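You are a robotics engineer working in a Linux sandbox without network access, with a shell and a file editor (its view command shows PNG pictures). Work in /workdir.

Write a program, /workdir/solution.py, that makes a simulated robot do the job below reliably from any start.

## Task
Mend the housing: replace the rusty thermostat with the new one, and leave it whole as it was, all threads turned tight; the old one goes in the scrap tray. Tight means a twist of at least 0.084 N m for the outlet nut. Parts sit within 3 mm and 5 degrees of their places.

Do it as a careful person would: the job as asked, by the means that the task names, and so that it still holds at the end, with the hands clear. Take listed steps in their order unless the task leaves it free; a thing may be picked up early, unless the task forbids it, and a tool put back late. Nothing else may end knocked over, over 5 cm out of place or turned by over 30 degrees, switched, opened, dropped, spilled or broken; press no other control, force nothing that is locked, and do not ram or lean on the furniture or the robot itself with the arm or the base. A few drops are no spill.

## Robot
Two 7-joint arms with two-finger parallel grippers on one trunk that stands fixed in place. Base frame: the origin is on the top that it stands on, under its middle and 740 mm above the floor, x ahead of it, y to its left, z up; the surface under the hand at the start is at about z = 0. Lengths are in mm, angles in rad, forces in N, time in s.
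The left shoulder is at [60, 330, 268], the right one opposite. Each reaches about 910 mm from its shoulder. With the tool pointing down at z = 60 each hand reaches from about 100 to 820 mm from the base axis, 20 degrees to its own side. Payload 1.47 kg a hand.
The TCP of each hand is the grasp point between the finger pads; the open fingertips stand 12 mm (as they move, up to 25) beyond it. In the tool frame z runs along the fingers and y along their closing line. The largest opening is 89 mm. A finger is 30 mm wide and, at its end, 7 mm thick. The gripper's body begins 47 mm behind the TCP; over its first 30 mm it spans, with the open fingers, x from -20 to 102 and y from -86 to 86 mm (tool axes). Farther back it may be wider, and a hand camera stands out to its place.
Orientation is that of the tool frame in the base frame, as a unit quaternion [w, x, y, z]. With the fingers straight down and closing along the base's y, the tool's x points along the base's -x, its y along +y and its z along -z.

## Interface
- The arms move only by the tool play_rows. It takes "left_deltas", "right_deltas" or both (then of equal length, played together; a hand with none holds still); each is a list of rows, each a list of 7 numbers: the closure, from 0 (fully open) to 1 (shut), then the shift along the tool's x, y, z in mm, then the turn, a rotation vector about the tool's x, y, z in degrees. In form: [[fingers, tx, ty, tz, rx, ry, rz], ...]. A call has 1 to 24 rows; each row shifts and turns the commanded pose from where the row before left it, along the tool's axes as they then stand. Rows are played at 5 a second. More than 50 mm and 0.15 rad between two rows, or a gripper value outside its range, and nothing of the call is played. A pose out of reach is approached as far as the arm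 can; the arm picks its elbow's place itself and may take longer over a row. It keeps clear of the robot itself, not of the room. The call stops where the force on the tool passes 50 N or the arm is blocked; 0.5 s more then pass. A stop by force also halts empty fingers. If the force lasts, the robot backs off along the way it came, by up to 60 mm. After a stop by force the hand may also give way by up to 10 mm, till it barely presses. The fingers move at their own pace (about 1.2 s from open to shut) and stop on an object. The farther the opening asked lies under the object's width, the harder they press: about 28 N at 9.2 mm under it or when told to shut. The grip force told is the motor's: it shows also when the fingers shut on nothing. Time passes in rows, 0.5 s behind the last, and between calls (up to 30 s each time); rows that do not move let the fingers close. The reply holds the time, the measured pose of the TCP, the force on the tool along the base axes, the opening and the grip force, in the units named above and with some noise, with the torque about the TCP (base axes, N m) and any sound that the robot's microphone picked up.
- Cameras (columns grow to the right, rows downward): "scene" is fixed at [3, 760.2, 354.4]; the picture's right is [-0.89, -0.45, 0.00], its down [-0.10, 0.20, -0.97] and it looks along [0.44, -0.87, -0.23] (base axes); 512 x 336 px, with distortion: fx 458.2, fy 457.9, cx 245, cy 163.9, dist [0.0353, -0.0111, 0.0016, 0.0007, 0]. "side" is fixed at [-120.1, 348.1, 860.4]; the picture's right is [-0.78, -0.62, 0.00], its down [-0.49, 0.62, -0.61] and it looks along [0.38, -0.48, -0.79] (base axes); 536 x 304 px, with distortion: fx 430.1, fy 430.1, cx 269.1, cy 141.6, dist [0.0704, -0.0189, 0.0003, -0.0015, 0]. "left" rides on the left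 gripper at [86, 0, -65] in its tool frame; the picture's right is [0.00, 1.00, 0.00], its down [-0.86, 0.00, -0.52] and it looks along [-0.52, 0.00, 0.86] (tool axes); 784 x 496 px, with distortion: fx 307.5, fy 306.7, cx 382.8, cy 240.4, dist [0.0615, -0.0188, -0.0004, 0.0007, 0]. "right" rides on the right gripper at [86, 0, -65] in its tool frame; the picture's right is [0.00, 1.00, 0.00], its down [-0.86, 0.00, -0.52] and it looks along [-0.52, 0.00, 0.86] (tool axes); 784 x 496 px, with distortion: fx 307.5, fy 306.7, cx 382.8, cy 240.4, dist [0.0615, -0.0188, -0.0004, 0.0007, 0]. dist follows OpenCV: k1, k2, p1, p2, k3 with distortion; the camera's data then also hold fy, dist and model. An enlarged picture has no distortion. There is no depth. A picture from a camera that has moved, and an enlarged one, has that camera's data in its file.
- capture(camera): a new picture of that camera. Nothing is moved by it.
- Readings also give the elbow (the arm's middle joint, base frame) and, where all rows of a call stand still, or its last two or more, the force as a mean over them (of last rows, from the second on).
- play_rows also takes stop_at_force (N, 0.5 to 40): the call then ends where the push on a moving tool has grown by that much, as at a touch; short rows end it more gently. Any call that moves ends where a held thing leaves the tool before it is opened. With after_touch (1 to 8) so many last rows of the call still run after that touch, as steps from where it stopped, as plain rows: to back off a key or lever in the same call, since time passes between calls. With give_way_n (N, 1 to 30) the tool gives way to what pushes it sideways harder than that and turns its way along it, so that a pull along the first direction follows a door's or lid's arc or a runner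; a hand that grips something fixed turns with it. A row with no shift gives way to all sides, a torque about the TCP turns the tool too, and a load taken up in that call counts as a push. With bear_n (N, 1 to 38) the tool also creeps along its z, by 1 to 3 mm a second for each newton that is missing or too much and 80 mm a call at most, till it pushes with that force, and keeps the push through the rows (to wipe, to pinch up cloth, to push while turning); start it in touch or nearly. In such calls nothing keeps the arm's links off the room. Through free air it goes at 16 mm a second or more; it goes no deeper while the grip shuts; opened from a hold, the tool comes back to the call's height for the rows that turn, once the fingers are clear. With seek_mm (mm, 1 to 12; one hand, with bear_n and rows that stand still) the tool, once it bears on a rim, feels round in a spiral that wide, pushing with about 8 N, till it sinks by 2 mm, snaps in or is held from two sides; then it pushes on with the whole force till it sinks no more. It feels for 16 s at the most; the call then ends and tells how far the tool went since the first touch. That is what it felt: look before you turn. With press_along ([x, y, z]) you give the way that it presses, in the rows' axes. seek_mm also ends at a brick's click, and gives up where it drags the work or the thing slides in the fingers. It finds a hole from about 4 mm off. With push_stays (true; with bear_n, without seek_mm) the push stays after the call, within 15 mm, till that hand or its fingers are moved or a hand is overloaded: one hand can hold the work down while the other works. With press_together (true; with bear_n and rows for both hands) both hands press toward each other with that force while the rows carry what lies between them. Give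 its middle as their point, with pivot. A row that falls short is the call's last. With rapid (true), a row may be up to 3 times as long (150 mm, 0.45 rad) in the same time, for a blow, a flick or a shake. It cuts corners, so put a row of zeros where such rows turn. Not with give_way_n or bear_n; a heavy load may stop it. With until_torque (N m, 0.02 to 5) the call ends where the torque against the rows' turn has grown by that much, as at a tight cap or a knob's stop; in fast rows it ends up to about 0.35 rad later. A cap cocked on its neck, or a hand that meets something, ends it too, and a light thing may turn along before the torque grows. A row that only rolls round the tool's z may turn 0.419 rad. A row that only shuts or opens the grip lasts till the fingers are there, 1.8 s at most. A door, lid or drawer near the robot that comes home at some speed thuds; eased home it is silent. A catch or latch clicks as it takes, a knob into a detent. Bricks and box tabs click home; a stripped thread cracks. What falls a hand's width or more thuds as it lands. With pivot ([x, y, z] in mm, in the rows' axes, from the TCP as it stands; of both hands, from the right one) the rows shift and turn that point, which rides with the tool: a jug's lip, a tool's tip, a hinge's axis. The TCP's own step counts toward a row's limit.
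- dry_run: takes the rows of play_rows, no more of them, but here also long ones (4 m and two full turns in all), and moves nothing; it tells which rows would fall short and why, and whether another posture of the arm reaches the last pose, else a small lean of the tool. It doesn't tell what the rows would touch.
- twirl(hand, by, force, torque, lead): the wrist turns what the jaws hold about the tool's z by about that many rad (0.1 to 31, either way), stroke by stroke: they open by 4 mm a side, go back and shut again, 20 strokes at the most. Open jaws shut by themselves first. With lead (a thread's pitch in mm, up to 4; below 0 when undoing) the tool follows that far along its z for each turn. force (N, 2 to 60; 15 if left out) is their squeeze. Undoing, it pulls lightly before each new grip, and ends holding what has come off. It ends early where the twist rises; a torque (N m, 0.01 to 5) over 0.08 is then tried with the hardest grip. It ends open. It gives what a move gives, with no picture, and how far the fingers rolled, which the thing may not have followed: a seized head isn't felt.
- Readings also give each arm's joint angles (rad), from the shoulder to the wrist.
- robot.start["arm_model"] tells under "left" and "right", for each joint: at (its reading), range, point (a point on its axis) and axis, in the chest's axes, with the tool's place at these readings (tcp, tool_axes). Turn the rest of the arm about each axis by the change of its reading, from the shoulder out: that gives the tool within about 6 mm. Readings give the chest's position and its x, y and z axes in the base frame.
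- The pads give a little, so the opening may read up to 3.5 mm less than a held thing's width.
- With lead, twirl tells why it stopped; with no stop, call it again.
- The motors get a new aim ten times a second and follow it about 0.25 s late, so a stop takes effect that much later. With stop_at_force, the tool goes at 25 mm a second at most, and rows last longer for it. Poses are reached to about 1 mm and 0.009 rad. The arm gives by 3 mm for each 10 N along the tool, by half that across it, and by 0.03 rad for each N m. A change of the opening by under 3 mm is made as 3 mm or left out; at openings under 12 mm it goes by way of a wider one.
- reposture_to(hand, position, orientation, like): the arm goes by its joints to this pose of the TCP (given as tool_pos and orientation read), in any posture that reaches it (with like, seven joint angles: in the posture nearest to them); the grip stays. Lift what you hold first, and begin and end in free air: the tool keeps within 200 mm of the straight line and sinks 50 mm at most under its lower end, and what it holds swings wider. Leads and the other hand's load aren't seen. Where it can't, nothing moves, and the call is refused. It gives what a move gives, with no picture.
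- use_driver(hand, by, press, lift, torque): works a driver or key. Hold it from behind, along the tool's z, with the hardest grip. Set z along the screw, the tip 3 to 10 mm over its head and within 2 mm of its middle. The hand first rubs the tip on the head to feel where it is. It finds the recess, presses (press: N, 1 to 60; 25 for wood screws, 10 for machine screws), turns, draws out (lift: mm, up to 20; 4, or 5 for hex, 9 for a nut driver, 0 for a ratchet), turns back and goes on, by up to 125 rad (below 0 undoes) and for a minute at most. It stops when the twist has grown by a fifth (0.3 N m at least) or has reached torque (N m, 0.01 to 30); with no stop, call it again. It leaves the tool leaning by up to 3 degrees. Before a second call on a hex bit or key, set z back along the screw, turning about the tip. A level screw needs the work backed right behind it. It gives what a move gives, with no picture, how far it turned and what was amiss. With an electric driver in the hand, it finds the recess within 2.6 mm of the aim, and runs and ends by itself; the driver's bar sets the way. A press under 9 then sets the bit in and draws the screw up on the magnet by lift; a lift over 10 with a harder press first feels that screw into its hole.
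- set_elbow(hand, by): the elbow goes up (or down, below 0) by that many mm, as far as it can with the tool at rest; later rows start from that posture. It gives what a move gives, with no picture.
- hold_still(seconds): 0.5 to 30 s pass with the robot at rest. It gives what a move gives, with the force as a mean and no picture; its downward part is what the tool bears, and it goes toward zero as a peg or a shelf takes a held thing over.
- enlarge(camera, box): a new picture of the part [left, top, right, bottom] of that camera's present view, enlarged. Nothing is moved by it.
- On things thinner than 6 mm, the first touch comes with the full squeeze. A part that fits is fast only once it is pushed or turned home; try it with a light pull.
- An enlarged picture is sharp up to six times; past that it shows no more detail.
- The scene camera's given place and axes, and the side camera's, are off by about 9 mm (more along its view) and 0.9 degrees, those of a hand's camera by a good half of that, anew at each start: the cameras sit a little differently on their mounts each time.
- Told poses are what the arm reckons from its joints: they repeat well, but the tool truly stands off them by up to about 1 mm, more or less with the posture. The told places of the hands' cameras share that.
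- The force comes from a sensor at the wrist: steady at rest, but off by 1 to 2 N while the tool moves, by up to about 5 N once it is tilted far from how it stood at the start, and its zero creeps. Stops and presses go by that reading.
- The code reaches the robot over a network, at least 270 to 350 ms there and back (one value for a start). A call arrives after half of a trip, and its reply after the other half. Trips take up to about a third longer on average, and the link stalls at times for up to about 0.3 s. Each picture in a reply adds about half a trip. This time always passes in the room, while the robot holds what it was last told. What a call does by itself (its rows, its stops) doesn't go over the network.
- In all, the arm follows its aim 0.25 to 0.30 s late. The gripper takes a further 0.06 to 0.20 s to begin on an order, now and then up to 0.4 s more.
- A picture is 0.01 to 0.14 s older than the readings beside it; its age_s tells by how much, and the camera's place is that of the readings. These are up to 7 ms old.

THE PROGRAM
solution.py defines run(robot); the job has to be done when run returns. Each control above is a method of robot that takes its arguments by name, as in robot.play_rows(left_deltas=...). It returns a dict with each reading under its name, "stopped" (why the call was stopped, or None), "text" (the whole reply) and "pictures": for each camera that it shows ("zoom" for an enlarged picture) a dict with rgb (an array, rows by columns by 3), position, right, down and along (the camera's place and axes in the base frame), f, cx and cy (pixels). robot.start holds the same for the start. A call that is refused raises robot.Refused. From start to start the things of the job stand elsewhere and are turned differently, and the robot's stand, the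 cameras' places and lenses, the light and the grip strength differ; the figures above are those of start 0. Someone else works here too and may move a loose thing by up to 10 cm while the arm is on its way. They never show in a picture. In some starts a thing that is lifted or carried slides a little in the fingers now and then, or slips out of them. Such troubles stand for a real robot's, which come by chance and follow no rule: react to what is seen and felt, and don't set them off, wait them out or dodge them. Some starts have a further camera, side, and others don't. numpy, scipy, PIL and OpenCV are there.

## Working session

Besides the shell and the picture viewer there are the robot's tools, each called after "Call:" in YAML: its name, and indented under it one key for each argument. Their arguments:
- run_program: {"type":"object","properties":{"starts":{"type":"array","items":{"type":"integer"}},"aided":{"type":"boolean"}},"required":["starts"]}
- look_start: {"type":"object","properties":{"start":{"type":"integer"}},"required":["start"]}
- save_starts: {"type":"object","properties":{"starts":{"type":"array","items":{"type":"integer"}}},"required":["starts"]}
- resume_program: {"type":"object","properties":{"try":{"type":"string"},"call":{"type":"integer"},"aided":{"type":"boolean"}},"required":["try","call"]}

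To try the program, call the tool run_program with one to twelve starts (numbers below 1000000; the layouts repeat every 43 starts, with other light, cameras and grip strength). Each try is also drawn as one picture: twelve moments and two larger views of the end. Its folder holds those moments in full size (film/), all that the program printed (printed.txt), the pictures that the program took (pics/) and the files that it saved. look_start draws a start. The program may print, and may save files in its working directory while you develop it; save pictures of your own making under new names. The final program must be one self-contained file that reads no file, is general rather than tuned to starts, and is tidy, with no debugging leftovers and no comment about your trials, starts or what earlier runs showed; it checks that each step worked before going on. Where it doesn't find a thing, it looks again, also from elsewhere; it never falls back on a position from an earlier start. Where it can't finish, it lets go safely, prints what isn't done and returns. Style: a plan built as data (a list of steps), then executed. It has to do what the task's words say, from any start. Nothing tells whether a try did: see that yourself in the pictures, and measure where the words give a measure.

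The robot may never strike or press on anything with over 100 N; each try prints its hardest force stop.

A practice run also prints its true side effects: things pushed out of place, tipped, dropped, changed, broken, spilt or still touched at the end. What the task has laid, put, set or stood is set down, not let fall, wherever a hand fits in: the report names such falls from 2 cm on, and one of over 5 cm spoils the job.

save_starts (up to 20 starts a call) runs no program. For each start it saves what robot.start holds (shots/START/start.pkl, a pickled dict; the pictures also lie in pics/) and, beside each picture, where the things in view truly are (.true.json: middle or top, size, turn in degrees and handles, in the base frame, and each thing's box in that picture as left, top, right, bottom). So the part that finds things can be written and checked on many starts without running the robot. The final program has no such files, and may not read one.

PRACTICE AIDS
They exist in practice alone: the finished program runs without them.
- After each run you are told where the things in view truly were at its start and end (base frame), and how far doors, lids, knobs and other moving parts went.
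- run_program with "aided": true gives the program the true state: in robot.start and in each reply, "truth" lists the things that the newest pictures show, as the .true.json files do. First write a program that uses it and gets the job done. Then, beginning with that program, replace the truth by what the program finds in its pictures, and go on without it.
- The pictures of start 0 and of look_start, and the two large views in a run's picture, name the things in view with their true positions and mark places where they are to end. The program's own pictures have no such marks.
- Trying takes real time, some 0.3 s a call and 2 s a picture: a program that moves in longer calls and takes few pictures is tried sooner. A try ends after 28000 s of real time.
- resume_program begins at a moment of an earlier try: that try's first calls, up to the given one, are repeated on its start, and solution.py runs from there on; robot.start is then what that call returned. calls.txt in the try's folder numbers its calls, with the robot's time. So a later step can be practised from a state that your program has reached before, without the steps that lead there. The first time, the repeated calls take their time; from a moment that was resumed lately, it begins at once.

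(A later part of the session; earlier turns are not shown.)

View /tmp/o.png

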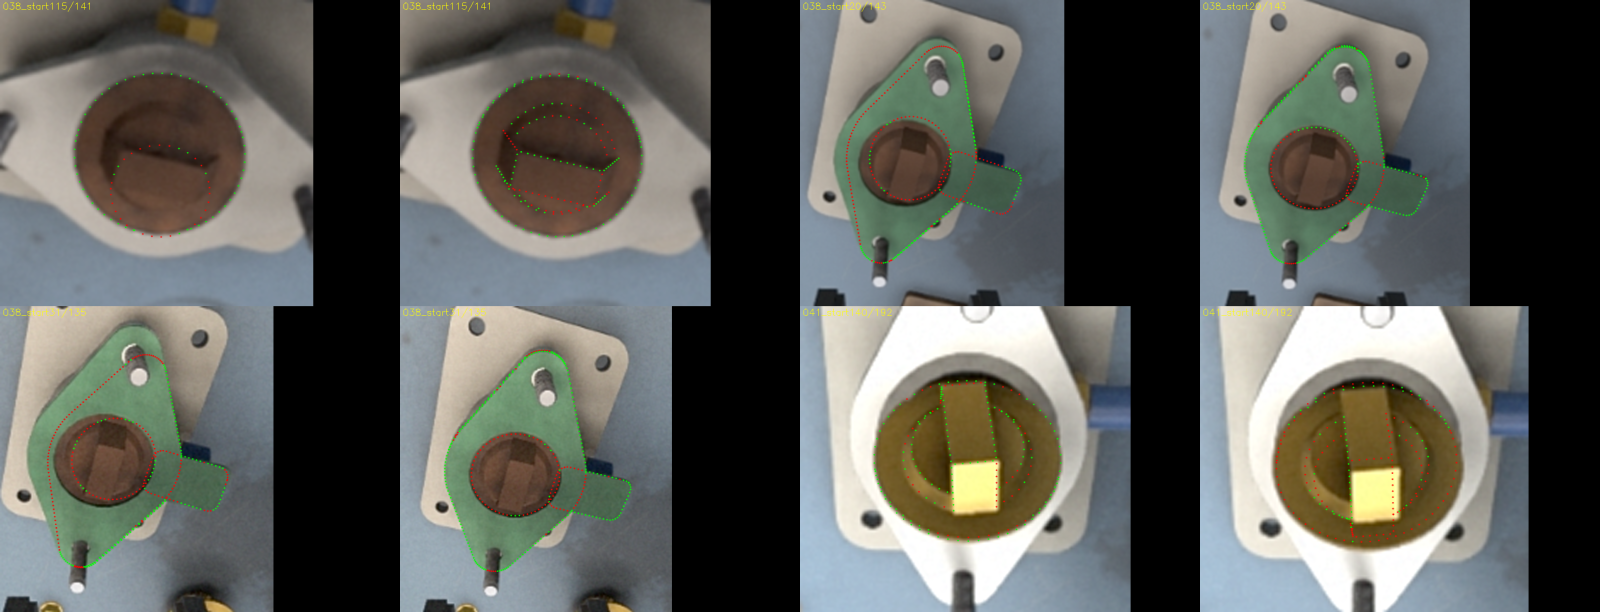

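```bash
cd /workdir; wc -l src/*.py; cat src/00_head.py src/10_solids.py
```

```text
   101 src/00_head.py
   204 src/10_solids.py
   293 src/20_view.py
   209 src/25_parts.py
   253 src/30_arm.py
   884 src/40_job.py
   115 src/90_debug.py
  2059 total
"""Replace the rusty thermostat of the housing with the new one.

One arm does the job with its hand camera. Parts are found by their colours and
then measured by fitting the edges of simple solid models to the pictures.
Lengths are in mm, angles in degrees, and a pose is a 4 x 4 matrix.
"""
import contextlib
import dataclasses
import functools
import itertools
import math

import cv2
import numpy as np
from numpy.lib.stride_tricks import sliding_window_view
from scipy.optimize import least_squares
from scipy.spatial.transform import Rotation


# ---------------------------------------------------------------- poses

DOWN = np.array([0.0, 0.0, -1.0])


def pose_of(position=(0, 0, 0), turn=(0, 0, 0)):
    """The pose with this position and rotation vector."""
    pose = np.eye(4)
    pose[:3, :3] = Rotation.from_rotvec(turn, degrees=True).as_matrix()
    pose[:3, 3] = position
    return pose


def upright(x, y, z, yaw=0.0):
    return pose_of((x, y, z), (0, 0, yaw))


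def pointing_down(position, yaw, pitch=0.0):
    """A tool pose; at yaw 0 the camera is on the -x side, and pitch leans the fingers to it."""
    return upright(*position, yaw) @ pose_of(turn=(0, 180 + pitch, 0))


def shifted(pose, dx=0.0, dy=0.0, dz=0.0):
    return pose_of((dx, dy, dz)) @ pose


def nudged(pose, step):
    """The pose shifted by step[:3] and turned about its own origin by step[3:], in base axes."""
    moved = pose_of(turn=step[3:6]) @ pose
    moved[:3, 3] = pose[:3, 3] + step[:3]
    return moved


def inverse(pose):
    return np.linalg.inv(pose)


def apply(pose, points):
    return np.asarray(points, float) @ pose[:3, :3].T + pose[:3, 3]


def turn_of(pose):
    return Rotation.from_matrix(pose[:3, :3]).as_rotvec(degrees=True)


def yaw_of(pose):
    return math.degrees(math.atan2(-pose[0, 1], pose[1, 1]))


def tilt_of(pose):
    return math.degrees(math.acos(np.clip(pose[2, 2], -1, 1)))


def lean_of(tool):
    """How far a tool points away from straight down."""
    return 180 - tilt_of(tool)


def swing(start, end):
    """The rotation vector of the shortest turn from one direction to another."""
    axis = np.cross(start, end)
    angle = math.degrees(math.atan2(length(axis), np.dot(start, end)))
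    return angle * (unit(axis) if length(axis) > 1e-9 else unit(np.cross(start, (0, 1, 0.01))))


def wrap(angle, period=360.0):
    return (angle + period / 2) % period - period / 2


def length(vector):
    return float(np.linalg.norm(vector))


def unit(vectors):
    return vectors / (np.linalg.norm(vectors, axis=-1, keepdims=True) + 1e-12)


def apart(a, b):
    """The level distance between two poses."""
    return length(a[:2, 3] - b[:2, 3])


# ---------------------------------------------------------------- models of the parts

FULL_OPENING = 88.8
STUD = 49.0
STUD_TOP = 98.5


def ring(z, *circles, sides=40):
    """The outline at height z that is drawn tight round circles (x, y, radius)."""
    angles = (np.arange(sides) + 0.5) * 2 * math.pi / sides
    ways = np.c_[np.cos(angles), np.sin(angles)]
    circles = np.array(circles, float)
    outer = circles[np.argmax(ways @ circles[:, :2].T + circles[:, 2], axis=1)]
    radii = outer[:, 2:] / math.cos(math.pi / sides)
    return np.c_[outer[:, :2] + radii * ways, np.full(sides, float(z))]


def oblong(z, x0, x1, y0, y1, radius=0.0):
    corners = [(x, y, radius) for x in (x0 + radius, x1 - radius) for y in (y0 + radius, y1 - radius)]
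    if radius:
        return ring(z, *corners, sides=24)
    return np.array([(x1, y1, z), (x0, y1, z), (x0, y0, z), (x1, y0, z)], float)


def edge_points(starts, ends, faces_a, faces_b, sharp):
    """Rows of point, direction, the two faces' normals and sharpness, about 2 mm apart."""
    counts = np.maximum(1, np.round(np.linalg.norm(ends - starts, axis=1) / 2.03)).astype(int)
    index = np.repeat(np.arange(len(starts)), counts)
    share = np.concatenate([(np.arange(n) + 0.5) / n for n in counts])[:, None]
    way = (ends - starts)[index]
    sharp = np.broadcast_to(sharp, len(starts))
    return np.c_[starts[index] + share * way, unit(way), faces_a[index], faces_b[index], sharp[index]]


class Model:
    """Convex solids that hide one another, their edges, and patches of colour."""

    def __init__(self, solids=(), edges=None, patches=()):
        self.solids = list(solids)
        self.edges = np.zeros((0, 13)) if edges is None else edges
        self.patches = list(patches)

    def __add__(self, other):
        return Model(self.solids + other.solids, np.r_[self.edges, other.edges], self.patches + other.patches)

    def at(self, pose):
        turn, edges = pose[:3, :3], self.edges.copy()
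        edges[:, :12] = (edges[:, :12].reshape(-1, 3) @ turn.T).reshape(-1, 12)
        edges[:, :3] += pose[:3, 3]
        back = inverse(pose)
        return Model([planes @ back for planes in self.solids], edges,
                     [(colour, apply(pose, points)) for colour, points in self.patches])

    @property
    def middle(self):
        return (self.edges[:, :3].min(axis=0) + self.edges[:, :3].max(axis=0)) / 2

    def blind(self):
        """The same solids as a mere screen."""
        return Model(self.solids)

    def hides(self, points, eye):
        hidden = np.zeros(len(points), bool)
        for planes in self.solids:
            height = points @ planes[:, :3].T + planes[:, 3] + 0.1
            rate = (eye - points) @ planes[:, :3].T + 1e-9
            crossing = -height / rate
            enters = np.where(rate < 0, crossing, 0).max(axis=1)
            leaves = np.where(rate > 0, crossing, 1).min(axis=1)
            hidden |= np.maximum(enters, 0) < np.minimum(leaves, 1)
        return hidden

    def bottom(self, pose):
        """The height of its lowest point at a pose."""
        return (self.edges[:, :3] @ pose[2, :3]).min() + pose[2, 3]

    def gap(self, points):
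        """About how far the nearest of the points is from the solids; below 0 inside."""
        return min((points @ planes[:, :3].T + planes[:, 3]).max(axis=1).min() for planes in self.solids)

    def outline(self, eye):
        """The edge rows that are seen from a place."""
        sight = unit(eye - self.edges[:, :3])
        a = (self.edges[:, 6:9] * sight).sum(axis=1) > 0
        b = (self.edges[:, 9:12] * sight).sum(axis=1) > 0
        sharp = self.edges[:, 12]
        edges = self.edges[((a != b) & (sharp >= 0)) | (a & b & (sharp > 0))]
        return edges[~self.hides(edges[:, :3], eye)]


def solid(low, high, rims=(0, 1)):
    """The body between two rings; a rim shows always (1), as an outline only (0) or never (-1)."""
    after = lambda rows: np.roll(rows, -1, axis=0)
    sides = unit(np.cross(after(high) - low, high - after(low)))
    caps = [sign * unit(np.cross(r - r.mean(axis=0), after(r) - r).sum(axis=0))
            for sign, r in ((-1, low), (1, high))]
    normals = np.r_[sides, caps]
    planes = np.c_[normals, -(normals @ np.r_[low, high].T).max(axis=1)]
    edges = [edge_points(r, after(r), sides, np.tile(cap, (len(r), 1)), rim)
             for r, cap, rim in zip((low, high), caps, rims)]
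    corner = (sides * after(sides)).sum(axis=1) < 0.7
    edges.append(edge_points(after(low), after(high), sides, after(sides), corner))
    return Model([planes], np.concatenate(edges))


def prism(outline, top, rims=(0, 1)):
    return solid(outline, np.c_[outline[:, :2], np.full(len(outline), float(top))], rims)


def hole(outline, facing=-DOWN):
    """A line on a level face."""
    normals = np.tile(facing, (len(outline), 1))
    return Model(edges=edge_points(outline, np.roll(outline, -1, axis=0), normals, normals, 1))


def patch(colour, *points):
    return Model(patches=[(colour, np.concatenate([np.atleast_2d(p) for p in points]).astype(float))])


def total(models):
    return sum(models, Model())


def dots(z, radius, x=0.0, y=0.0, count=8):
    return ring(z, (x, y, radius), sides=count)


def flange(z):
    return ring(z, (0, 0, 35.9), (-STUD, 0, 11.9), (STUD, 0, 11.9), sides=64)


def stud_model():
    shank = prism(dots(62, 3.8, count=16), 97, (0, 0))
    return shank + solid(dots(97, 3.8, count=16), dots(STUD_TOP, 3, count=16), (-1, 1))


def housing_model():
    """Origin on the table between the studs, x along them, y away from the blue sensor."""
    corners = [(x, y) for x in (-1, 1) for y in (-1, 1)]
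    return (prism(oblong(0, -70, 70, -50, 50, 14.5), 11, (-1, 1))
            + total(hole(dots(11, 4.25, 56 * x, 36 * y, 16)) for x, y in corners)
            + prism(dots(11, 32.8, count=40), 50, (-1, -1))
            + prism(flange(50), 62) + hole(dots(62, 27.5, count=40))
            + total(stud_model().at(upright(x, 0, 0)) for x in (-STUD, STUD))
            + prism(dots(30, 7.2, count=20), 57.3).at(pose_of((0, 0, 28), (90, 0, 0)))
            + patch("metal", [(a * x, b * y, 11) for x, y in corners for a, b in ((64, 22), (42, 44))])
            + patch("table", [(a * x, b * y, 0) for x, y in corners for a, b in ((88, 30), (82, 60), (45, 68))]))


def gasket_model():
    return (prism(flange(0), 3) + hole(dots(3, 22.5, count=32))
            + prism(oblong(0, -12, 12, -60, -20, 5.4), 3, (-1, 1))
            + patch("green", oblong(3, -7, 7, -55, -43)))


def gasket_alone():
    return (patch("green", dots(3, 29)) + total(patch("green", [(x * 38, 0, 3), (x * 56, 0, 3)]) for x in (-1, 1))
            + patch("table", dots(0, 14, count=4)) + patch("table", [(0, 44, 0), (0, 54, 0), (-23, -48, 0), (23, -48, 0)]))


def outlet_model():
    section = lambda radius: dots(0, radius, count=32)
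    bend = [pose_of((0, 15, 34), (-angle, 0, 0)) @ pose_of((0, -15, 0)) for angle in np.linspace(0, 81.8, 6)]
    path = [pose_of((0, 0, 30.5))] + bend + [bend[-1] @ pose_of((0, 0, 47.7))]
    boss = prism(dots(8, 10.4, count=28), 19.3) + hole(dots(19.3, 4.6, count=20)) + hole(dots(0, 4.6, count=20), DOWN)
    return (prism(flange(0), 8) + hole(dots(0, 23.5, count=32), DOWN)
            + total(boss.at(upright(x, 0, 0)) for x in (-STUD, STUD))
            + prism(dots(8, 28.2, count=40), 18.3, (0, 0))
            + solid(dots(18.3, 28.2, count=40), dots(30.5, 15.8, count=40), (-1, -1))
            + total(solid(apply(a, section(15.8)), apply(b, section(15.8)), (-1, -1))
                    for a, b in zip(path, path[1:]))
            + prism(section(16.9), 5, (0, 0)).at(path[-1])
            + patch("metal", [(x, y, 50 + y / 7) for x in (-8, 8) for y in (10, 25, 40, 55)])
            + patch("metal", [(x * a, y, z) for x in (-1, 1)
                              for a, y, z in ((55, 0, 15), (34, 8, 8), (34, -8, 8), (20, -15, 15))]))


def outlet_alone():
    return patch("table", [(x * a, y, 8) for x in (-1, 1) for a, y in ((72, 0), (48, -38), (18, -52), (48, 40))])


def nut_model():
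    return (prism(dots(0, 8.3, count=24), 0.8, (-1, 1)) + prism(dots(0.8, 6.5, count=6), 10.3)
            + hole(dots(10.3, 4.1, count=16)) + hole(dots(0, 4.1, count=16), DOWN))


def thermostat_model():
    return (prism(dots(24.3, 27, count=60), 26.5)
            + prism(dots(0, 14.3, count=32), 2, (0, 0)) + prism(dots(2, 14, count=16), 24.3).blind()
            + solid(dots(26.5, 18.6, count=40), dots(30.5, 16, count=40), (1, 1))
            + solid(oblong(26.5, -19, 19, -6, 6), oblong(42.2, -13, 13, -6, 6), (-1, 1)))


def tray_model():
    return (solid(oblong(0, -73, 73, -73, 73, 11), oblong(27, -75, 75, -75, 75, 11))
            + patch("brass", oblong(15, -60, 60, -60, 60), dots(15, 55))
            + patch("table", oblong(15, -92, 92, -50, 50), oblong(15, -50, 50, -92, 92)))


def blob(colour, z, inner, outer):
    """Patches for a lump of one colour that stands alone on the table."""
    return patch(colour, dots(z, inner), dots(z, inner / 2, count=4)) + patch("table", dots(z, outer, count=12))
```

```bash
cd /workdir; cat src/20_view.py
```

```text
# ---------------------------------------------------------------- pictures

def colour_classes(rgb):
    """For each kind of surface, which pixels have its colour; the table's blue sets the balance."""
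    red, green, blue = np.log(cv2.GaussianBlur(rgb, (0, 0), 0.8) + 6).transpose(2, 0, 1)
    warm, leafy, light = red - blue, green - (red + blue) / 2, (red + green + blue) / 3
    lit = light[::4, ::4] > np.percentile(light[::4, ::4], 45)
    bluest = lit & (warm[::4, ::4] <= np.percentile(warm[::4, ::4][lit], 35))
    warm, leafy, light = (a - np.median(a[::4, ::4][bluest]) for a in (warm, leafy, light))
    brass = ((warm > 0.8) & (leafy > 0.1)) | ((warm > 0.5) & (leafy > 0.06) & (light > 0.55))
    glare = rgb.max(axis=2) > 238
    rust = (warm > 0.65) & (leafy < 0.08) & ~brass
    return {"table": (warm < 0.31) & (np.abs(leafy) < 0.12) & (light > -1.4) & (light < 0.55),
            "metal": ((warm > 0.3) & (warm < 0.65) & (np.abs(leafy) < 0.1)) | glare,
            "green": (warm < 0.6) & (leafy > 0.15),
            "brass": brass | glare,
            "rust": rust,
            "low": brass | rust}


class View:
    """A picture with its camera's pose and the things that stand in its way."""

    def __init__(self, picture, pose, screen, tool=None):
        self.pose, self.screen, self.tool = pose, screen, tool
        self.focal = np.array([picture["f"], picture.get("fy", picture["f"])])
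        self.centre = np.array([picture["cx"], picture["cy"]])
        self.dist = np.array(picture.get("dist", np.zeros(5)), float)
        self.rgb = np.asarray(picture["rgb"])
        self.size = np.array(self.rgb.shape[1::-1])
        smooth = cv2.GaussianBlur(self.rgb.astype(np.float32), (0, 0), 0.6)
        self.tone = np.log(smooth + 25)
        self.colours = colour_classes(smooth)

    @property
    def eye(self):
        return self.pose[:3, 3]

    def project(self, points, pose=None):
        """Pixel places; points outside the field of view go far off the picture."""
        pose = self.pose if pose is None else pose
        local = (points - pose[:3, 3]) @ pose[:3, :3]
        depth = np.maximum(local[:, 2], 1e-3)
        x, y = local[:, 0] / depth, local[:, 1] / depth
        k1, k2, p1, p2, _ = self.dist
        r = np.minimum(x * x + y * y, 3.0)
        gain = 1 + k1 * r + k2 * r * r
        x, y = np.clip(x, -9, 9), np.clip(y, -9, 9)
        bent = np.c_[x * gain + 2 * p1 * x * y + p2 * (r + 2 * x * x),
                     y * gain + 2 * p2 * x * y + p1 * (r + 2 * y * y)]
        return bent * self.focal + self.centre

    def inside(self, pixels, margin=2):
        return ((pixels > margin) & (pixels < self.size - 1 - margin)).all(axis=1)

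    def sample(self, image, points, unseen=0.0):
        """What a map of the picture holds at the pixels of points."""
        pixels = self.project(points)
        shown = self.inside(pixels)
        columns, rows = np.round(pixels[shown]).astype(int).T
        found = np.full(len(points), unseen, np.float32)
        found[shown] = np.where(self.covered[rows, columns], unseen, image[rows, columns])
        return found

    def has(self, colour, points, unseen=0.0):
        """1 where a point's pixel has the colour and 0 where not."""
        return self.sample(self.colours[colour], points, unseen)

    def shade(self, model, grain=4):
        """The pixels that a model takes up."""
        columns, rows = np.meshgrid(*(np.arange(grain // 2, n, grain) for n in self.size))
        pixels = np.c_[columns.ravel(), rows.ravel()].astype(float)
        flat = cv2.undistortPoints(((pixels - self.centre) / self.focal)[:, None], np.eye(3), self.dist)[:, 0]
        far = apply(self.pose, np.c_[flat, np.ones(len(flat))] * 1000)
        mask = model.hides(far, self.eye).reshape(rows.shape).astype(np.uint8)
        return cv2.resize(mask, tuple(self.size), interpolation=cv2.INTER_NEAREST)

    def covered(self):
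        return self.shade(self.screen, 8) > 0

    def contrast(self, pixels, normals, reach):
        """How strongly the colour changes across each line, every half pixel within reach."""
        offsets = np.arange(-reach - 0.5, reach + 0.6, 0.5)
        across = pixels[:, None] + offsets[:, None] * normals[:, None]
        along = (normals[:, ::-1] * (1, -1))[:, None]
        tone = sum(cv2.remap(self.tone, (across + k * along).astype(np.float32), None, cv2.INTER_LINEAR,
                             borderMode=cv2.BORDER_REPLICATE) for k in (-1, 0, 1)) / 3
        change = tone[:, 2:] - tone[:, :-2]
        grey = change.mean(axis=2)
        return np.sqrt(grey ** 2 + 3 * ((change - grey[..., None]) ** 2).sum(axis=2))


class Lines:
    """The edges of a model that a view should show, and the contrast found across them."""

    def __init__(self, view, model, pose, reach, screen):
        edges = model.outline(apply(inverse(pose), view.eye))
        points, ways = apply(pose, edges[:, :3]), edges[:, 3:6] @ pose[:3, :3].T
        pixels = view.project(points)
        along = view.project(points + 0.1 * ways) - pixels
        shown = view.inside(pixels, 4) & (np.linalg.norm(along, axis=1) > 0.02)
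        shown[shown] = ~(view.screen + screen).hides(points[shown], view.eye)
        self.view, self.reach, self.origin = view, reach, pose[:3, 3]
        self.points, self.pixels = points[shown], pixels[shown]
        self.normals = unit(along[shown])[:, ::-1] * (1, -1)
        self.contrast = (view.contrast(self.pixels, self.normals, reach) if shown.any()
                         else np.zeros((0, int(4 * reach + 1))))

    def slopes(self):
        """Pixels across each line for a shift by 1 mm and a turn by 1 degree about each axis."""
        moves = [*np.eye(3), *(np.cross(axis, self.points - self.origin) * math.pi / 180 for axis in np.eye(3))]
        return np.stack([((self.view.project(self.points + 0.1 * move) - self.pixels) * self.normals).sum(axis=1)
                         for move in moves], axis=1) * 10

    def matches(self):
        """For each line, the offset of the likeliest edge in the picture and how clear it is."""
        c = self.contrast
        offsets = np.arange(1, c.shape[1] - 1) * 0.5 - self.reach
        before, middle, after = c[:, :-2], c[:, 1:-1], c[:, 2:]
        peaks = np.where((middle >= before) & (middle > after), middle, 0)
        best = np.argmax(np.sqrt(peaks) * np.exp(-(offsets / self.reach) ** 2), axis=1)
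        pick = lambda table: table[np.arange(len(best)), best]
        bend = np.minimum(pick(before) - 2 * pick(middle) + pick(after), -1e-6)
        fine = np.clip(0.25 * (pick(before) - pick(after)) / bend, -0.25, 0.25)
        return offsets[best] + fine, np.clip((pick(peaks) - 0.02) / 0.06, 0, 1)


def robust_step(slopes, offsets, clarity, spread, drift):
    """The least-squares step that brings lines onto their edges, held by a prior."""
    step = np.zeros(slopes.shape[1])
    for scale in (2.0, 1.2, 0.8, 0.6):
        weights = clarity / (1 + ((offsets - slopes @ step) / scale) ** 2) ** 2
        prior = 1 / np.maximum(spread, 1e-4) ** 2
        step = np.linalg.solve(slopes.T @ (slopes * weights[:, None]) + np.diag(prior),
                               slopes.T @ (weights * offsets) - prior * drift)
    return step


def best_step(lines, spread):
    """The step within the spread that lays the lines on the most contrast."""
    slopes = np.concatenate([l.slopes() for l in lines])
    contrast = np.minimum(np.concatenate([l.contrast for l in lines]), 0.12).astype(np.float32)
    reach, rows = lines[0].reach, np.arange(len(slopes))[:, None]
    random, step = np.random.default_rng(0), np.zeros(6)
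    for share in (1.0, 0.5, 0.25, 0.12):
        blur = cv2.GaussianBlur(contrast, (31, 1), 0.5 + 0.5 * share * reach)
        blur[:, [0, -1]] = contrast.mean()
        trials = np.r_[[step], step + share * spread * random.normal(size=(500, 6))]
        columns = np.clip(np.round(2 * (slopes @ trials.T + reach)), 0, 4 * reach).astype(int)
        step = trials[np.argmax(blur[rows, columns].sum(axis=0))]
    return step


def fit(model, pose, views, spread, screen=Model(), reaches=(14, 6, 3, 2, 2)):
    """Refine a pose on the model's edges. Returns it and the share of the edges that were found.

    spread tells how far off the pose may be: mm along and degrees about the base axes."""
    spread, drift, support = np.array(spread, float), np.zeros(6), 0.0
    for reach in reaches:
        lines = [Lines(view, model, pose, reach, screen) for view in views]
        if sum(len(l.points) for l in lines) < 15:
            return pose, 0.0
        if reach > 4:
            step = best_step(lines, spread * reach / reaches[0])
        else:
            slopes = np.concatenate([l.slopes() for l in lines])
            offsets, clarity = np.concatenate([l.matches() for l in lines], axis=1)
            step = robust_step(slopes, offsets, clarity, spread, drift)
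            support = float(np.mean(clarity * np.clip(1.6 - np.abs(offsets - slopes @ step), 0, 1)))
        pose, drift = nudged(pose, step), drift + step
    return pose, support


def likely_places(view, model, around, radius, yaws, cell, count=3):
    """The upright poses near a place at which a picture best shows the model's colours."""
    margin = int(max(np.abs(points[:, :2]).max() for _, points in model.patches) * 1.5 / cell) + 1
    side = 2 * int(radius / cell) + 1
    steps = (np.arange(side + 2 * margin) - side // 2 - margin) * cell
    xs, ys = np.meshgrid(around[0] + steps, around[1] + steps, indexing="ij")

    @functools.cache
    def layer(colour, z):
        found = view.has(colour, np.c_[xs.ravel(), ys.ravel(), np.full(xs.size, z)], unseen=0.3)
        return cv2.GaussianBlur(found.reshape(xs.shape), (0, 0), 0.6)

    def agreement(colour, points):
        cells = np.round(points[:, :2] / cell).astype(int) + margin
        return sum(layer(colour, 6.0 * round(z / 6))[i:i + side, j:j + side]
                   for (i, j), z in zip(cells, points[:, 2])) / len(points)

    scores = np.array([math.prod(0.1 + agreement(colour, apply(upright(0, 0, 0, yaw), points))
                                 for colour, points in model.patches) for yaw in yaws])
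    best, places = scores.max(axis=0), []
    for _ in range(count):
        i, j = np.unravel_index(np.argmax(best), best.shape)
        if best[i, j] < 0.55 ** len(model.patches):
            break
        places.append(upright(xs[i + margin, 0], ys[0, j + margin], 0, yaws[np.argmax(scores[:, i, j])]))
        best[max(0, i - 5):i + 6, max(0, j - 5):j + 6] = 0
    return places


class Traces:
    """Where a picture shows a colour, apart from the known things that have it too."""

    def __init__(self, view, colour, twins):
        shown = cv2.morphologyEx(view.colours[colour].astype(np.uint8), cv2.MORPH_OPEN, np.ones((3, 3), np.uint8))
        self.view = view
        self.own = shown > cv2.dilate(view.shade(view.screen + twins), np.ones((9, 9), np.uint8))
        self.near = cv2.dilate(shown, np.ones((7, 7), np.uint8))

    def edge_volume(self, grid, slack):
        """For eight directions, how near each point of a grid shows to an edge of the colour that runs that way."""
        view, points = self.view, grid.reshape(-1, 3)
        slopes = np.array([cv2.Sobel(view.tone, cv2.CV_32F, dx, 1 - dx) for dx in (1, 0)])
        slopes = 2 * slopes - slopes.mean(axis=3, keepdims=True)
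        x, y = np.take_along_axis(slopes, np.argmax((slopes ** 2).sum(axis=0), axis=2)[None, ..., None], 3)[..., 0]
        edges = cv2.Canny((1000 * x).astype(np.int16), (1000 * y).astype(np.int16), 150, 350, L2gradient=True) * self.near
        ways, scale = np.degrees(np.arctan2(x, -y)), view.focal[0] / ((points.mean(axis=0) - view.eye) @ view.pose[:3, 2])
        gaps = [cv2.distanceTransform(((edges == 0) | (abs(wrap(ways - way, 180)) > 20)).astype(np.uint8), cv2.DIST_L2, 3)
                for way in np.arange(8) * 22.5]
        nearness = [view.sample(np.clip(1.3 - gap / (slack * scale), 0, 1), points, 0.3) for gap in gaps]
        return (100 * np.array(nearness)).astype(np.uint8).reshape(8, *grid.shape[:3])


def lumps(traces, size, around, radius, allowed):
    """Places where one picture shows, or two agree on, a lump of about this radius; the likeliest first."""
    cell, scores, found = max(2.0, size / 10), [], []
    steps = np.arange(-radius - 2 * size, radius + 2 * size, cell)
    grid = np.stack(np.meshgrid(around[0] + steps, around[1] + steps, indexing="ij"), axis=-1)
    away, inside = np.linalg.norm(grid - around[:2], axis=2), allowed(grid)
    heights = np.arange(size / 2, 105, 2 * cell) if len(traces) > 1 else [size / 2]
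    for z in heights:
        points = np.c_[grid.reshape(-1, 2), np.full(away.size, z)]
        layers = inside * [trace.view.sample(trace.own, points).reshape(away.shape) for trace in traces]
        middle, wide = (cv2.GaussianBlur(layer, (0, 0), share * size / cell)
                        for layer, share in ((layers.min(axis=0), 0.55), (layers.max(axis=0), 1.3)))
        scores.append((middle - 1.1 * wide) * (1 - z / 250))
    best, levels = np.max(scores, axis=0), np.argmax(scores, axis=0)
    peaks = (best == cv2.dilate(best, np.ones((9, 9)))) & (best > 0.015) & (away < radius) & inside
    order = np.argsort(-(best * np.exp(-away / 400))[peaks])
    return list(np.c_[grid[peaks], np.take(heights, levels[peaks])][order])


def tumbled(model, traces, place, size):
    """Poses round a place, turned any way; first those in which a model's edges run along the pictures'."""
    cell, reach, radius = max(size / 20, 0.8), 9, 21
    steps = np.arange(-reach - radius, reach + radius + 1) * cell
    grid = place + np.stack(np.meshgrid(steps, steps, steps, indexing="ij"), axis=-1)
    volumes = [sliding_window_view(trace.edge_volume(grid, 2.2 * cell), [2 * reach + 1] * 3, axis=(1, 2, 3))
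               for trace in traces]
    middle, sight = model.middle, np.mean([trace.view.eye for trace in traces], axis=0) - place
    heights, found = grid[0, 0, radius:-radius, 2], []
    for k, z in enumerate(np.linspace(-0.995, 0.995, 170)):
        side = np.append(math.sqrt(1 - z * z) * np.array([math.cos(2.4 * k), math.sin(2.4 * k)]), z)
        for spin in range(0, 360, 12):
            pose = pose_of(place, spin * unit(sight)) @ pose_of(turn=swing(side, sight)) @ pose_of(-middle)
            if spin == 0:
                edges = model.outline(middle + length(sight) * side)
                edges, weight = edges[np.linspace(0, len(edges) - 1, 70).astype(int)], len(edges) ** 0.25
            points, scores = apply(pose, edges[:, :3]), 0
            cells = np.clip(np.round((points - place) / cell).astype(int) + radius, 0, 2 * radius).T
            for trace, volume in zip(traces, volumes):
                x, y = (trace.view.project(points + edges[:, 3:6] @ pose[:3, :3].T) - trace.view.project(points)).T
                ways = np.round(np.arctan2(y, x) * 8 / math.pi).astype(int) % 8
                scores = scores + volume[(ways, *cells)].sum(axis=0, dtype=np.uint16)
            scores[..., heights - place[2] + model.bottom(pose) < -0.2 * size] = 0
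            best = np.unravel_index(np.argmax(scores), scores.shape)
            found.append((weight * scores[best], shifted(pose, *(np.array(best) - reach) * cell)))
    return [pose for _, pose in sorted(found, key=lambda entry: -entry[0])]


def fingertip(opening):
    """How far the fingers reach beyond the TCP."""
    return 25 - max(0.0, opening - 30) ** 2 / 300


@functools.lru_cache
def fingers(opening):
    """The room that the fingers take up, in tool axes."""
    tip, inner = fingertip(opening) + 1, opening / 2 - 0.5
    finger = (solid(oblong(-12, -17, 18, inner, inner + 19), oblong(tip, -16, 16, inner, inner + 9))
              + solid(oblong(-47, -20, 22, inner, inner + 52), oblong(-12, -17, 20, inner, inner + 21)))
    return (finger + finger.at(upright(0, 0, 0, 180))).blind()


@functools.lru_cache
def gripper(opening):
    """The fingers and the body behind them."""
    return fingers(opening) + prism(oblong(-80, -22, 104, -45, 45), -44).blind()
```

```bash
cd /workdir; cat src/25_parts.py
```

```text
# ---------------------------------------------------------------- the parts

@dataclasses.dataclass(frozen=True, eq=False)
class Grasp:
    tool: np.ndarray                # the tool's pose in the part's axes
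    width: float                    # between the shut jaws
    opening: float                  # of the jaws on the way there
    hover: float = 45.0             # how far before it the fingers are still clear of the part


@dataclasses.dataclass(frozen=True, eq=False)
class Part:
    """A thing of the job. Its seat is a pose in the housing's axes."""
    name: str
    model: Model
    alone: Model = Model()          # colours that show only where it stands alone on the table
    period: float = 360.0           # it looks the same when turned by this much
    round: bool = False             # its colours don't tell how it is turned
    radius: float = 70.0            # the room it takes on the table
    seat: np.ndarray = None
    entry: float = 0.0              # the height over its seat at which it first meets the housing
    grasp: Grasp = None
    # for a part that has fallen:
    downs: tuple = ()               # which of its directions may point down when it has come to rest
    pinches: tuple = ()             # where it can be had: middle, closing direction, width, depths on the pads
    sway: float = 0.0               # the tilt from which it rocks back upright when let go
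    sides: tuple = (np.eye(4),)     # it is the same when laid on any of these

    @property
    def colour(self):
        return (self.model + self.alone).patches[0][0]

    @property
    def size(self):
        """How far it reaches from its middle."""
        return float(np.linalg.norm(self.model.edges[:, :3] - self.model.middle, axis=1).max())

    def shows(self, view, pose):
        """The share of it that has its colour in a picture, if it is at a pose."""
        points = [points for colour, points in (self.model + self.alone).patches if colour == self.colour]
        return view.has(self.colour, apply(pose, np.concatenate(points))).mean()


def level_ways(count):
    return [(math.cos(angle), math.sin(angle), 0) for angle in np.arange(count) * math.pi / count]


def nut(name, x):
    return Part(name, nut_model(), blob("brass", 5, 5, 16), period=60, round=True, radius=25,
                seat=upright(x, 0, 85), entry=13.5, grasp=Grasp(pointing_down((0, 0, 26.5), 90), 13, 24, 25),
                downs=((1, 0, 0), (0, 0, 1)), sway=30,
                pinches=(*(((0, 0, 5.3), way, 14, (4.5,)) for way in level_ways(6)), ((0, 0, 5.2), (0, 0, 1), 10.3, (4,))))


def thermostat(name, colour):
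    return Part(name, thermostat_model(), blob(colour, 24, 17, 40), period=180, round=True, radius=45,
                seat=upright(0, 0, 35), entry=3, grasp=Grasp(pointing_down((0, 0, 56.3), 0), 12, 30),
                downs=(*((x, y, -0.49) for x, y, _ in level_ways(4)), (0, 0.6, 0.8), (0, 0, 1)), sway=6,
                pinches=(((0, 0, 37), (0, 1, 0), 12, (5.5,)),
                         *(((0, 0, 25.4), way, 54, (7, 12)) for way in level_ways(8))))


HOUSING = Part("housing", housing_model())
SENSOR = prism(dots(26, 14, count=12), 48).blind().at(pose_of((0, 0, 28), (90, 0, 0)))
TRAY = Part("scrap tray", tray_model(), period=90)
NUTS = (nut("first nut", -STUD), nut("second nut", STUD))
RUSTY = thermostat("rusty thermostat", "rust")
NEW = thermostat("new thermostat", "brass")
OUTLET = Part("outlet", outlet_model(), outlet_alone(), seat=upright(0, 0, 65), entry=33.5,
              grasp=Grasp(pointing_down((0, 8, 61), 90), 32, 52), sway=30,
              downs=((0, 0.78, -0.62), *((x * side, y, z) for side in (-1, 1)
                                         for x, y, z in ((0.33, -0.8, 0.5), (0.61, -0.15, 0.78)))),
              pinches=(*(((0, y, 47 + y / 7), (x, -z / 7, z), 32, (9, 18)) for y in (20, 40)
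                         for x, z, _ in level_ways(8)),
                       ((0, 0, 4), (0, 1, 0), 72, (8,)),
                       *(((side * STUD, 0, 9.6), (0, 0, 1), 19.3, (9,)) for side in (-1, 1))))
GASKET = Part("gasket", gasket_model(), gasket_alone(), radius=65, seat=upright(0, 0, 62), entry=36.5,
              grasp=Grasp(pointing_down((0, -51, 22), -90), 24, 33),
              sides=(np.eye(4), pose_of((0, 0, 3), (0, 180, 0))), sway=40,
              pinches=(((0, -51, 1.5), (1, 0, 0), 24, (2.8,)),
                       *((apply(upright(0, 0, 0, turn), (0, 26, 1.5)), apply(upright(0, 0, 0, turn), (0, 1, 0)), 19, (2.8,))
                         for turn in (0, -29, 29, -151, 151)),
                       *(((x, y, 1.5), (0, 0, 1), 3, (6,)) for x, y in ((0, -51), (0, 29), (-42, 0), (42, 0)))))


def grounded(part, pose):
    """The pose raised or lowered until the part touches the table."""
    return shifted(pose, dz=-part.model.bottom(pose))


@functools.cache
def rests(part):
    """The poses in which a part can lie on the table, the upright one first."""
    return [np.eye(4)] + [grounded(part, pose_of(turn=swing(down, DOWN)) @ upright(0, 0, 0, turn) @ pose_of(-part.model.middle))
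                          for down in part.downs for turn in np.arange(0, 360, part.period if any(down[:2]) else 360)]


def resting(part, pose):
    """The pose tipped about the part's middle onto the nearest side that it can lie on."""
    up = max((rest[2, :3] for rest in rests(part)), key=lambda up: up @ pose[2, :3])
    middle = apply(pose, part.model.middle)
    return pose_of(middle, swing(pose[:3, :3] @ up, -DOWN)) @ pose_of(-middle) @ pose


@functools.cache
def grasps(part):
    """All the ways to pinch a part, from all round, with how firm each is.

    One with a corner of the pads is less firm, and so is one where a pad rides on a ridge."""
    found = []
    for middle, closing, width, depths in part.pinches:
        for sign, turn, x, depth in itertools.product((-1, 1), range(0, 360, 12), (-11, 0, 11), depths):
            pinch = pose_of(middle, swing((0, sign, 0), closing)) @ pose_of(turn=(0, turn, 0))
            tool = pinch @ pose_of((x, 0, depth - fingertip(width)))
            gap = gripper(width + 5).gap(apply(inverse(tool), part.model.edges[::2, :3]))
            if gap > 0:
                firmness = depth - abs(x) / 2 - 20 * (gap < 1.3)
                found.append((Grasp(tool, width, min(width + 14, FULL_OPENING)), firmness))
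    return found


def colour_share(view, model, pose):
    """How well the least fitting patch of a model shows its colour."""
    if not view.inside(view.project(pose[None, :3, 3]), 15)[0]:
        return 0.0
    return min(float(view.has(colour, apply(pose, points)).mean()) for colour, points in model.patches)


def recognise(view, part, model, around, radius, screen=Model(), slack=1.0, taken=()):
    """The upright pose near a place where a part shows best, and how well (0 if nowhere).

    taken lists poses of things that look alike, each with the distance to keep from it."""
    yaws = [0] if part.round else np.arange(0, part.period, 7.5)
    best = None, 0.0
    for place in likely_places(view, model, around, radius, yaws, 2.5 if part.radius < 30 else 4):
        if any(apart(place, other) < near for other, near in taken):
            continue
        turns = np.arange(0, part.period, 20) if part.round else [0]
        spread = (3 + 2 * slack, 3 + 2 * slack, 2 * slack, 0.2, 0.2, 6)
        rough = [fit(model, place @ upright(0, 0, 0, turn), [view], spread, screen, (14, 6, 3)) for turn in turns]
        pose, _ = max(rough, key=lambda result: result[1])
        pose, support = fit(model, pose, [view], (1, 1, slack, 0.1, 0.1, 3), screen, (5, 3, 2, 2))
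        score = support * min(1.0, colour_share(view, model, pose) / 0.45)
        if score > best[1]:
            best = pose, score
    return best


def varied(part, poses, count=24):
    """The first few of some poses that are not turned like one before them."""
    turns = np.array([upright(0, 0, 0, turn)[:3, :3] for turn in np.arange(0, 360, 10 if part.round else 360)])
    chosen, taken = [], np.zeros((1, 3, 3))
    for pose in poses:
        if len(chosen) < count and (len(chosen) < count / 2 or (taken * pose[:3, :3]).sum(axis=(1, 2)).max() < 2.85):
            chosen.append(pose)
            taken = np.r_[taken, pose[:3, :3] @ turns]
    return chosen


def settle(part, views, guesses, screen):
    """The best of several rough poses of a part after a fit of its edges, and how well it shows."""
    shift, turn = part.size / 25, 5 + 30 / part.size
    spread = np.array([shift] * 3 + [turn] * 3)
    rough = [fit(part.model, guess, views, spread, screen, (10, 5, 3)) for guess in varied(part, guesses)]
    rough.sort(key=lambda result: -result[1])
    fine = [fit(part.model, pose, views, spread / 1.5, screen, (8, 5, 3, 2, 2)) for pose, _ in rough[:5]]
    scored = [(pose, support * min(1, max(part.shows(view, pose) for view in views) / 0.3)) for pose, support in fine]
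    pose, score = max(scored, key=lambda result: result[1])
    if part in NUTS:
        pose = nut_side(part, views, pose, score, screen)
    return min((pose @ side for side in part.sides), key=tilt_of), score


def nut_side(part, views, pose, score, screen):
    """A nut looks much the same from either end and a little tilted: the pose that explains the most edges."""
    guesses = [resting(part, pose) @ end @ upright(0, 0, 0, turn)
               for end in (np.eye(4), pose_of(2 * part.model.middle, (180, 0, 0))) for turn in (-20, 0, 20)]
    found = [fit(part.model, guess, views, (1, 1, 1, 0.1, 0.1, 8), screen, (5, 3, 2, 2)) for guess in guesses]
    edges = lambda pose: sum(len(part.model.outline(apply(inverse(pose), view.eye))) for view in views)
    return max(found + [(pose, score - 0.15)], key=lambda result: edges(result[0]) * (result[1] - 0.5))[0]


class TableMap:
    """Where pictures have shown the bare table, and where at most something low stands on it."""
    CELL, CORNER, SHAPE = 5.0, np.array([-100.0, -600.0]), (220, 240)

    def __init__(self):
        self.cells = self.CORNER + self.CELL * np.moveaxis(np.indices(self.SHAPE), 0, -1)
        self.bare, self.low = np.zeros(self.SHAPE, bool), np.zeros(self.SHAPE, bool)

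    def add(self, view):
        points = np.c_[self.cells.reshape(-1, 2), np.zeros(self.bare.size)]
        near = np.linalg.norm(points - view.eye, axis=1) < 2 * view.eye[2]
        self.bare |= (near & (view.has("table", points) > 0)).reshape(self.SHAPE)
        self.low |= (near & (view.has("low", points) > 0)).reshape(self.SHAPE)

    def distance(self, place):
        return np.linalg.norm(self.cells - place[:2], axis=2)

    def room(self, free):
        """For each cell, the distance to the nearest one that isn't free; specks don't count."""
        free = cv2.morphologyEx(np.pad(free, 3).astype(np.uint8), cv2.MORPH_CLOSE, np.ones((3, 3), np.uint8))
        return self.CELL * cv2.distanceTransform(free, cv2.DIST_L2, 5)[3:-3, 3:-3]

    def at(self, table, places):
        index = np.clip(np.round((places - self.CORNER) / self.CELL).astype(int), 0, np.array(self.SHAPE) - 1)
        return table[index[..., 0], index[..., 1]]
```

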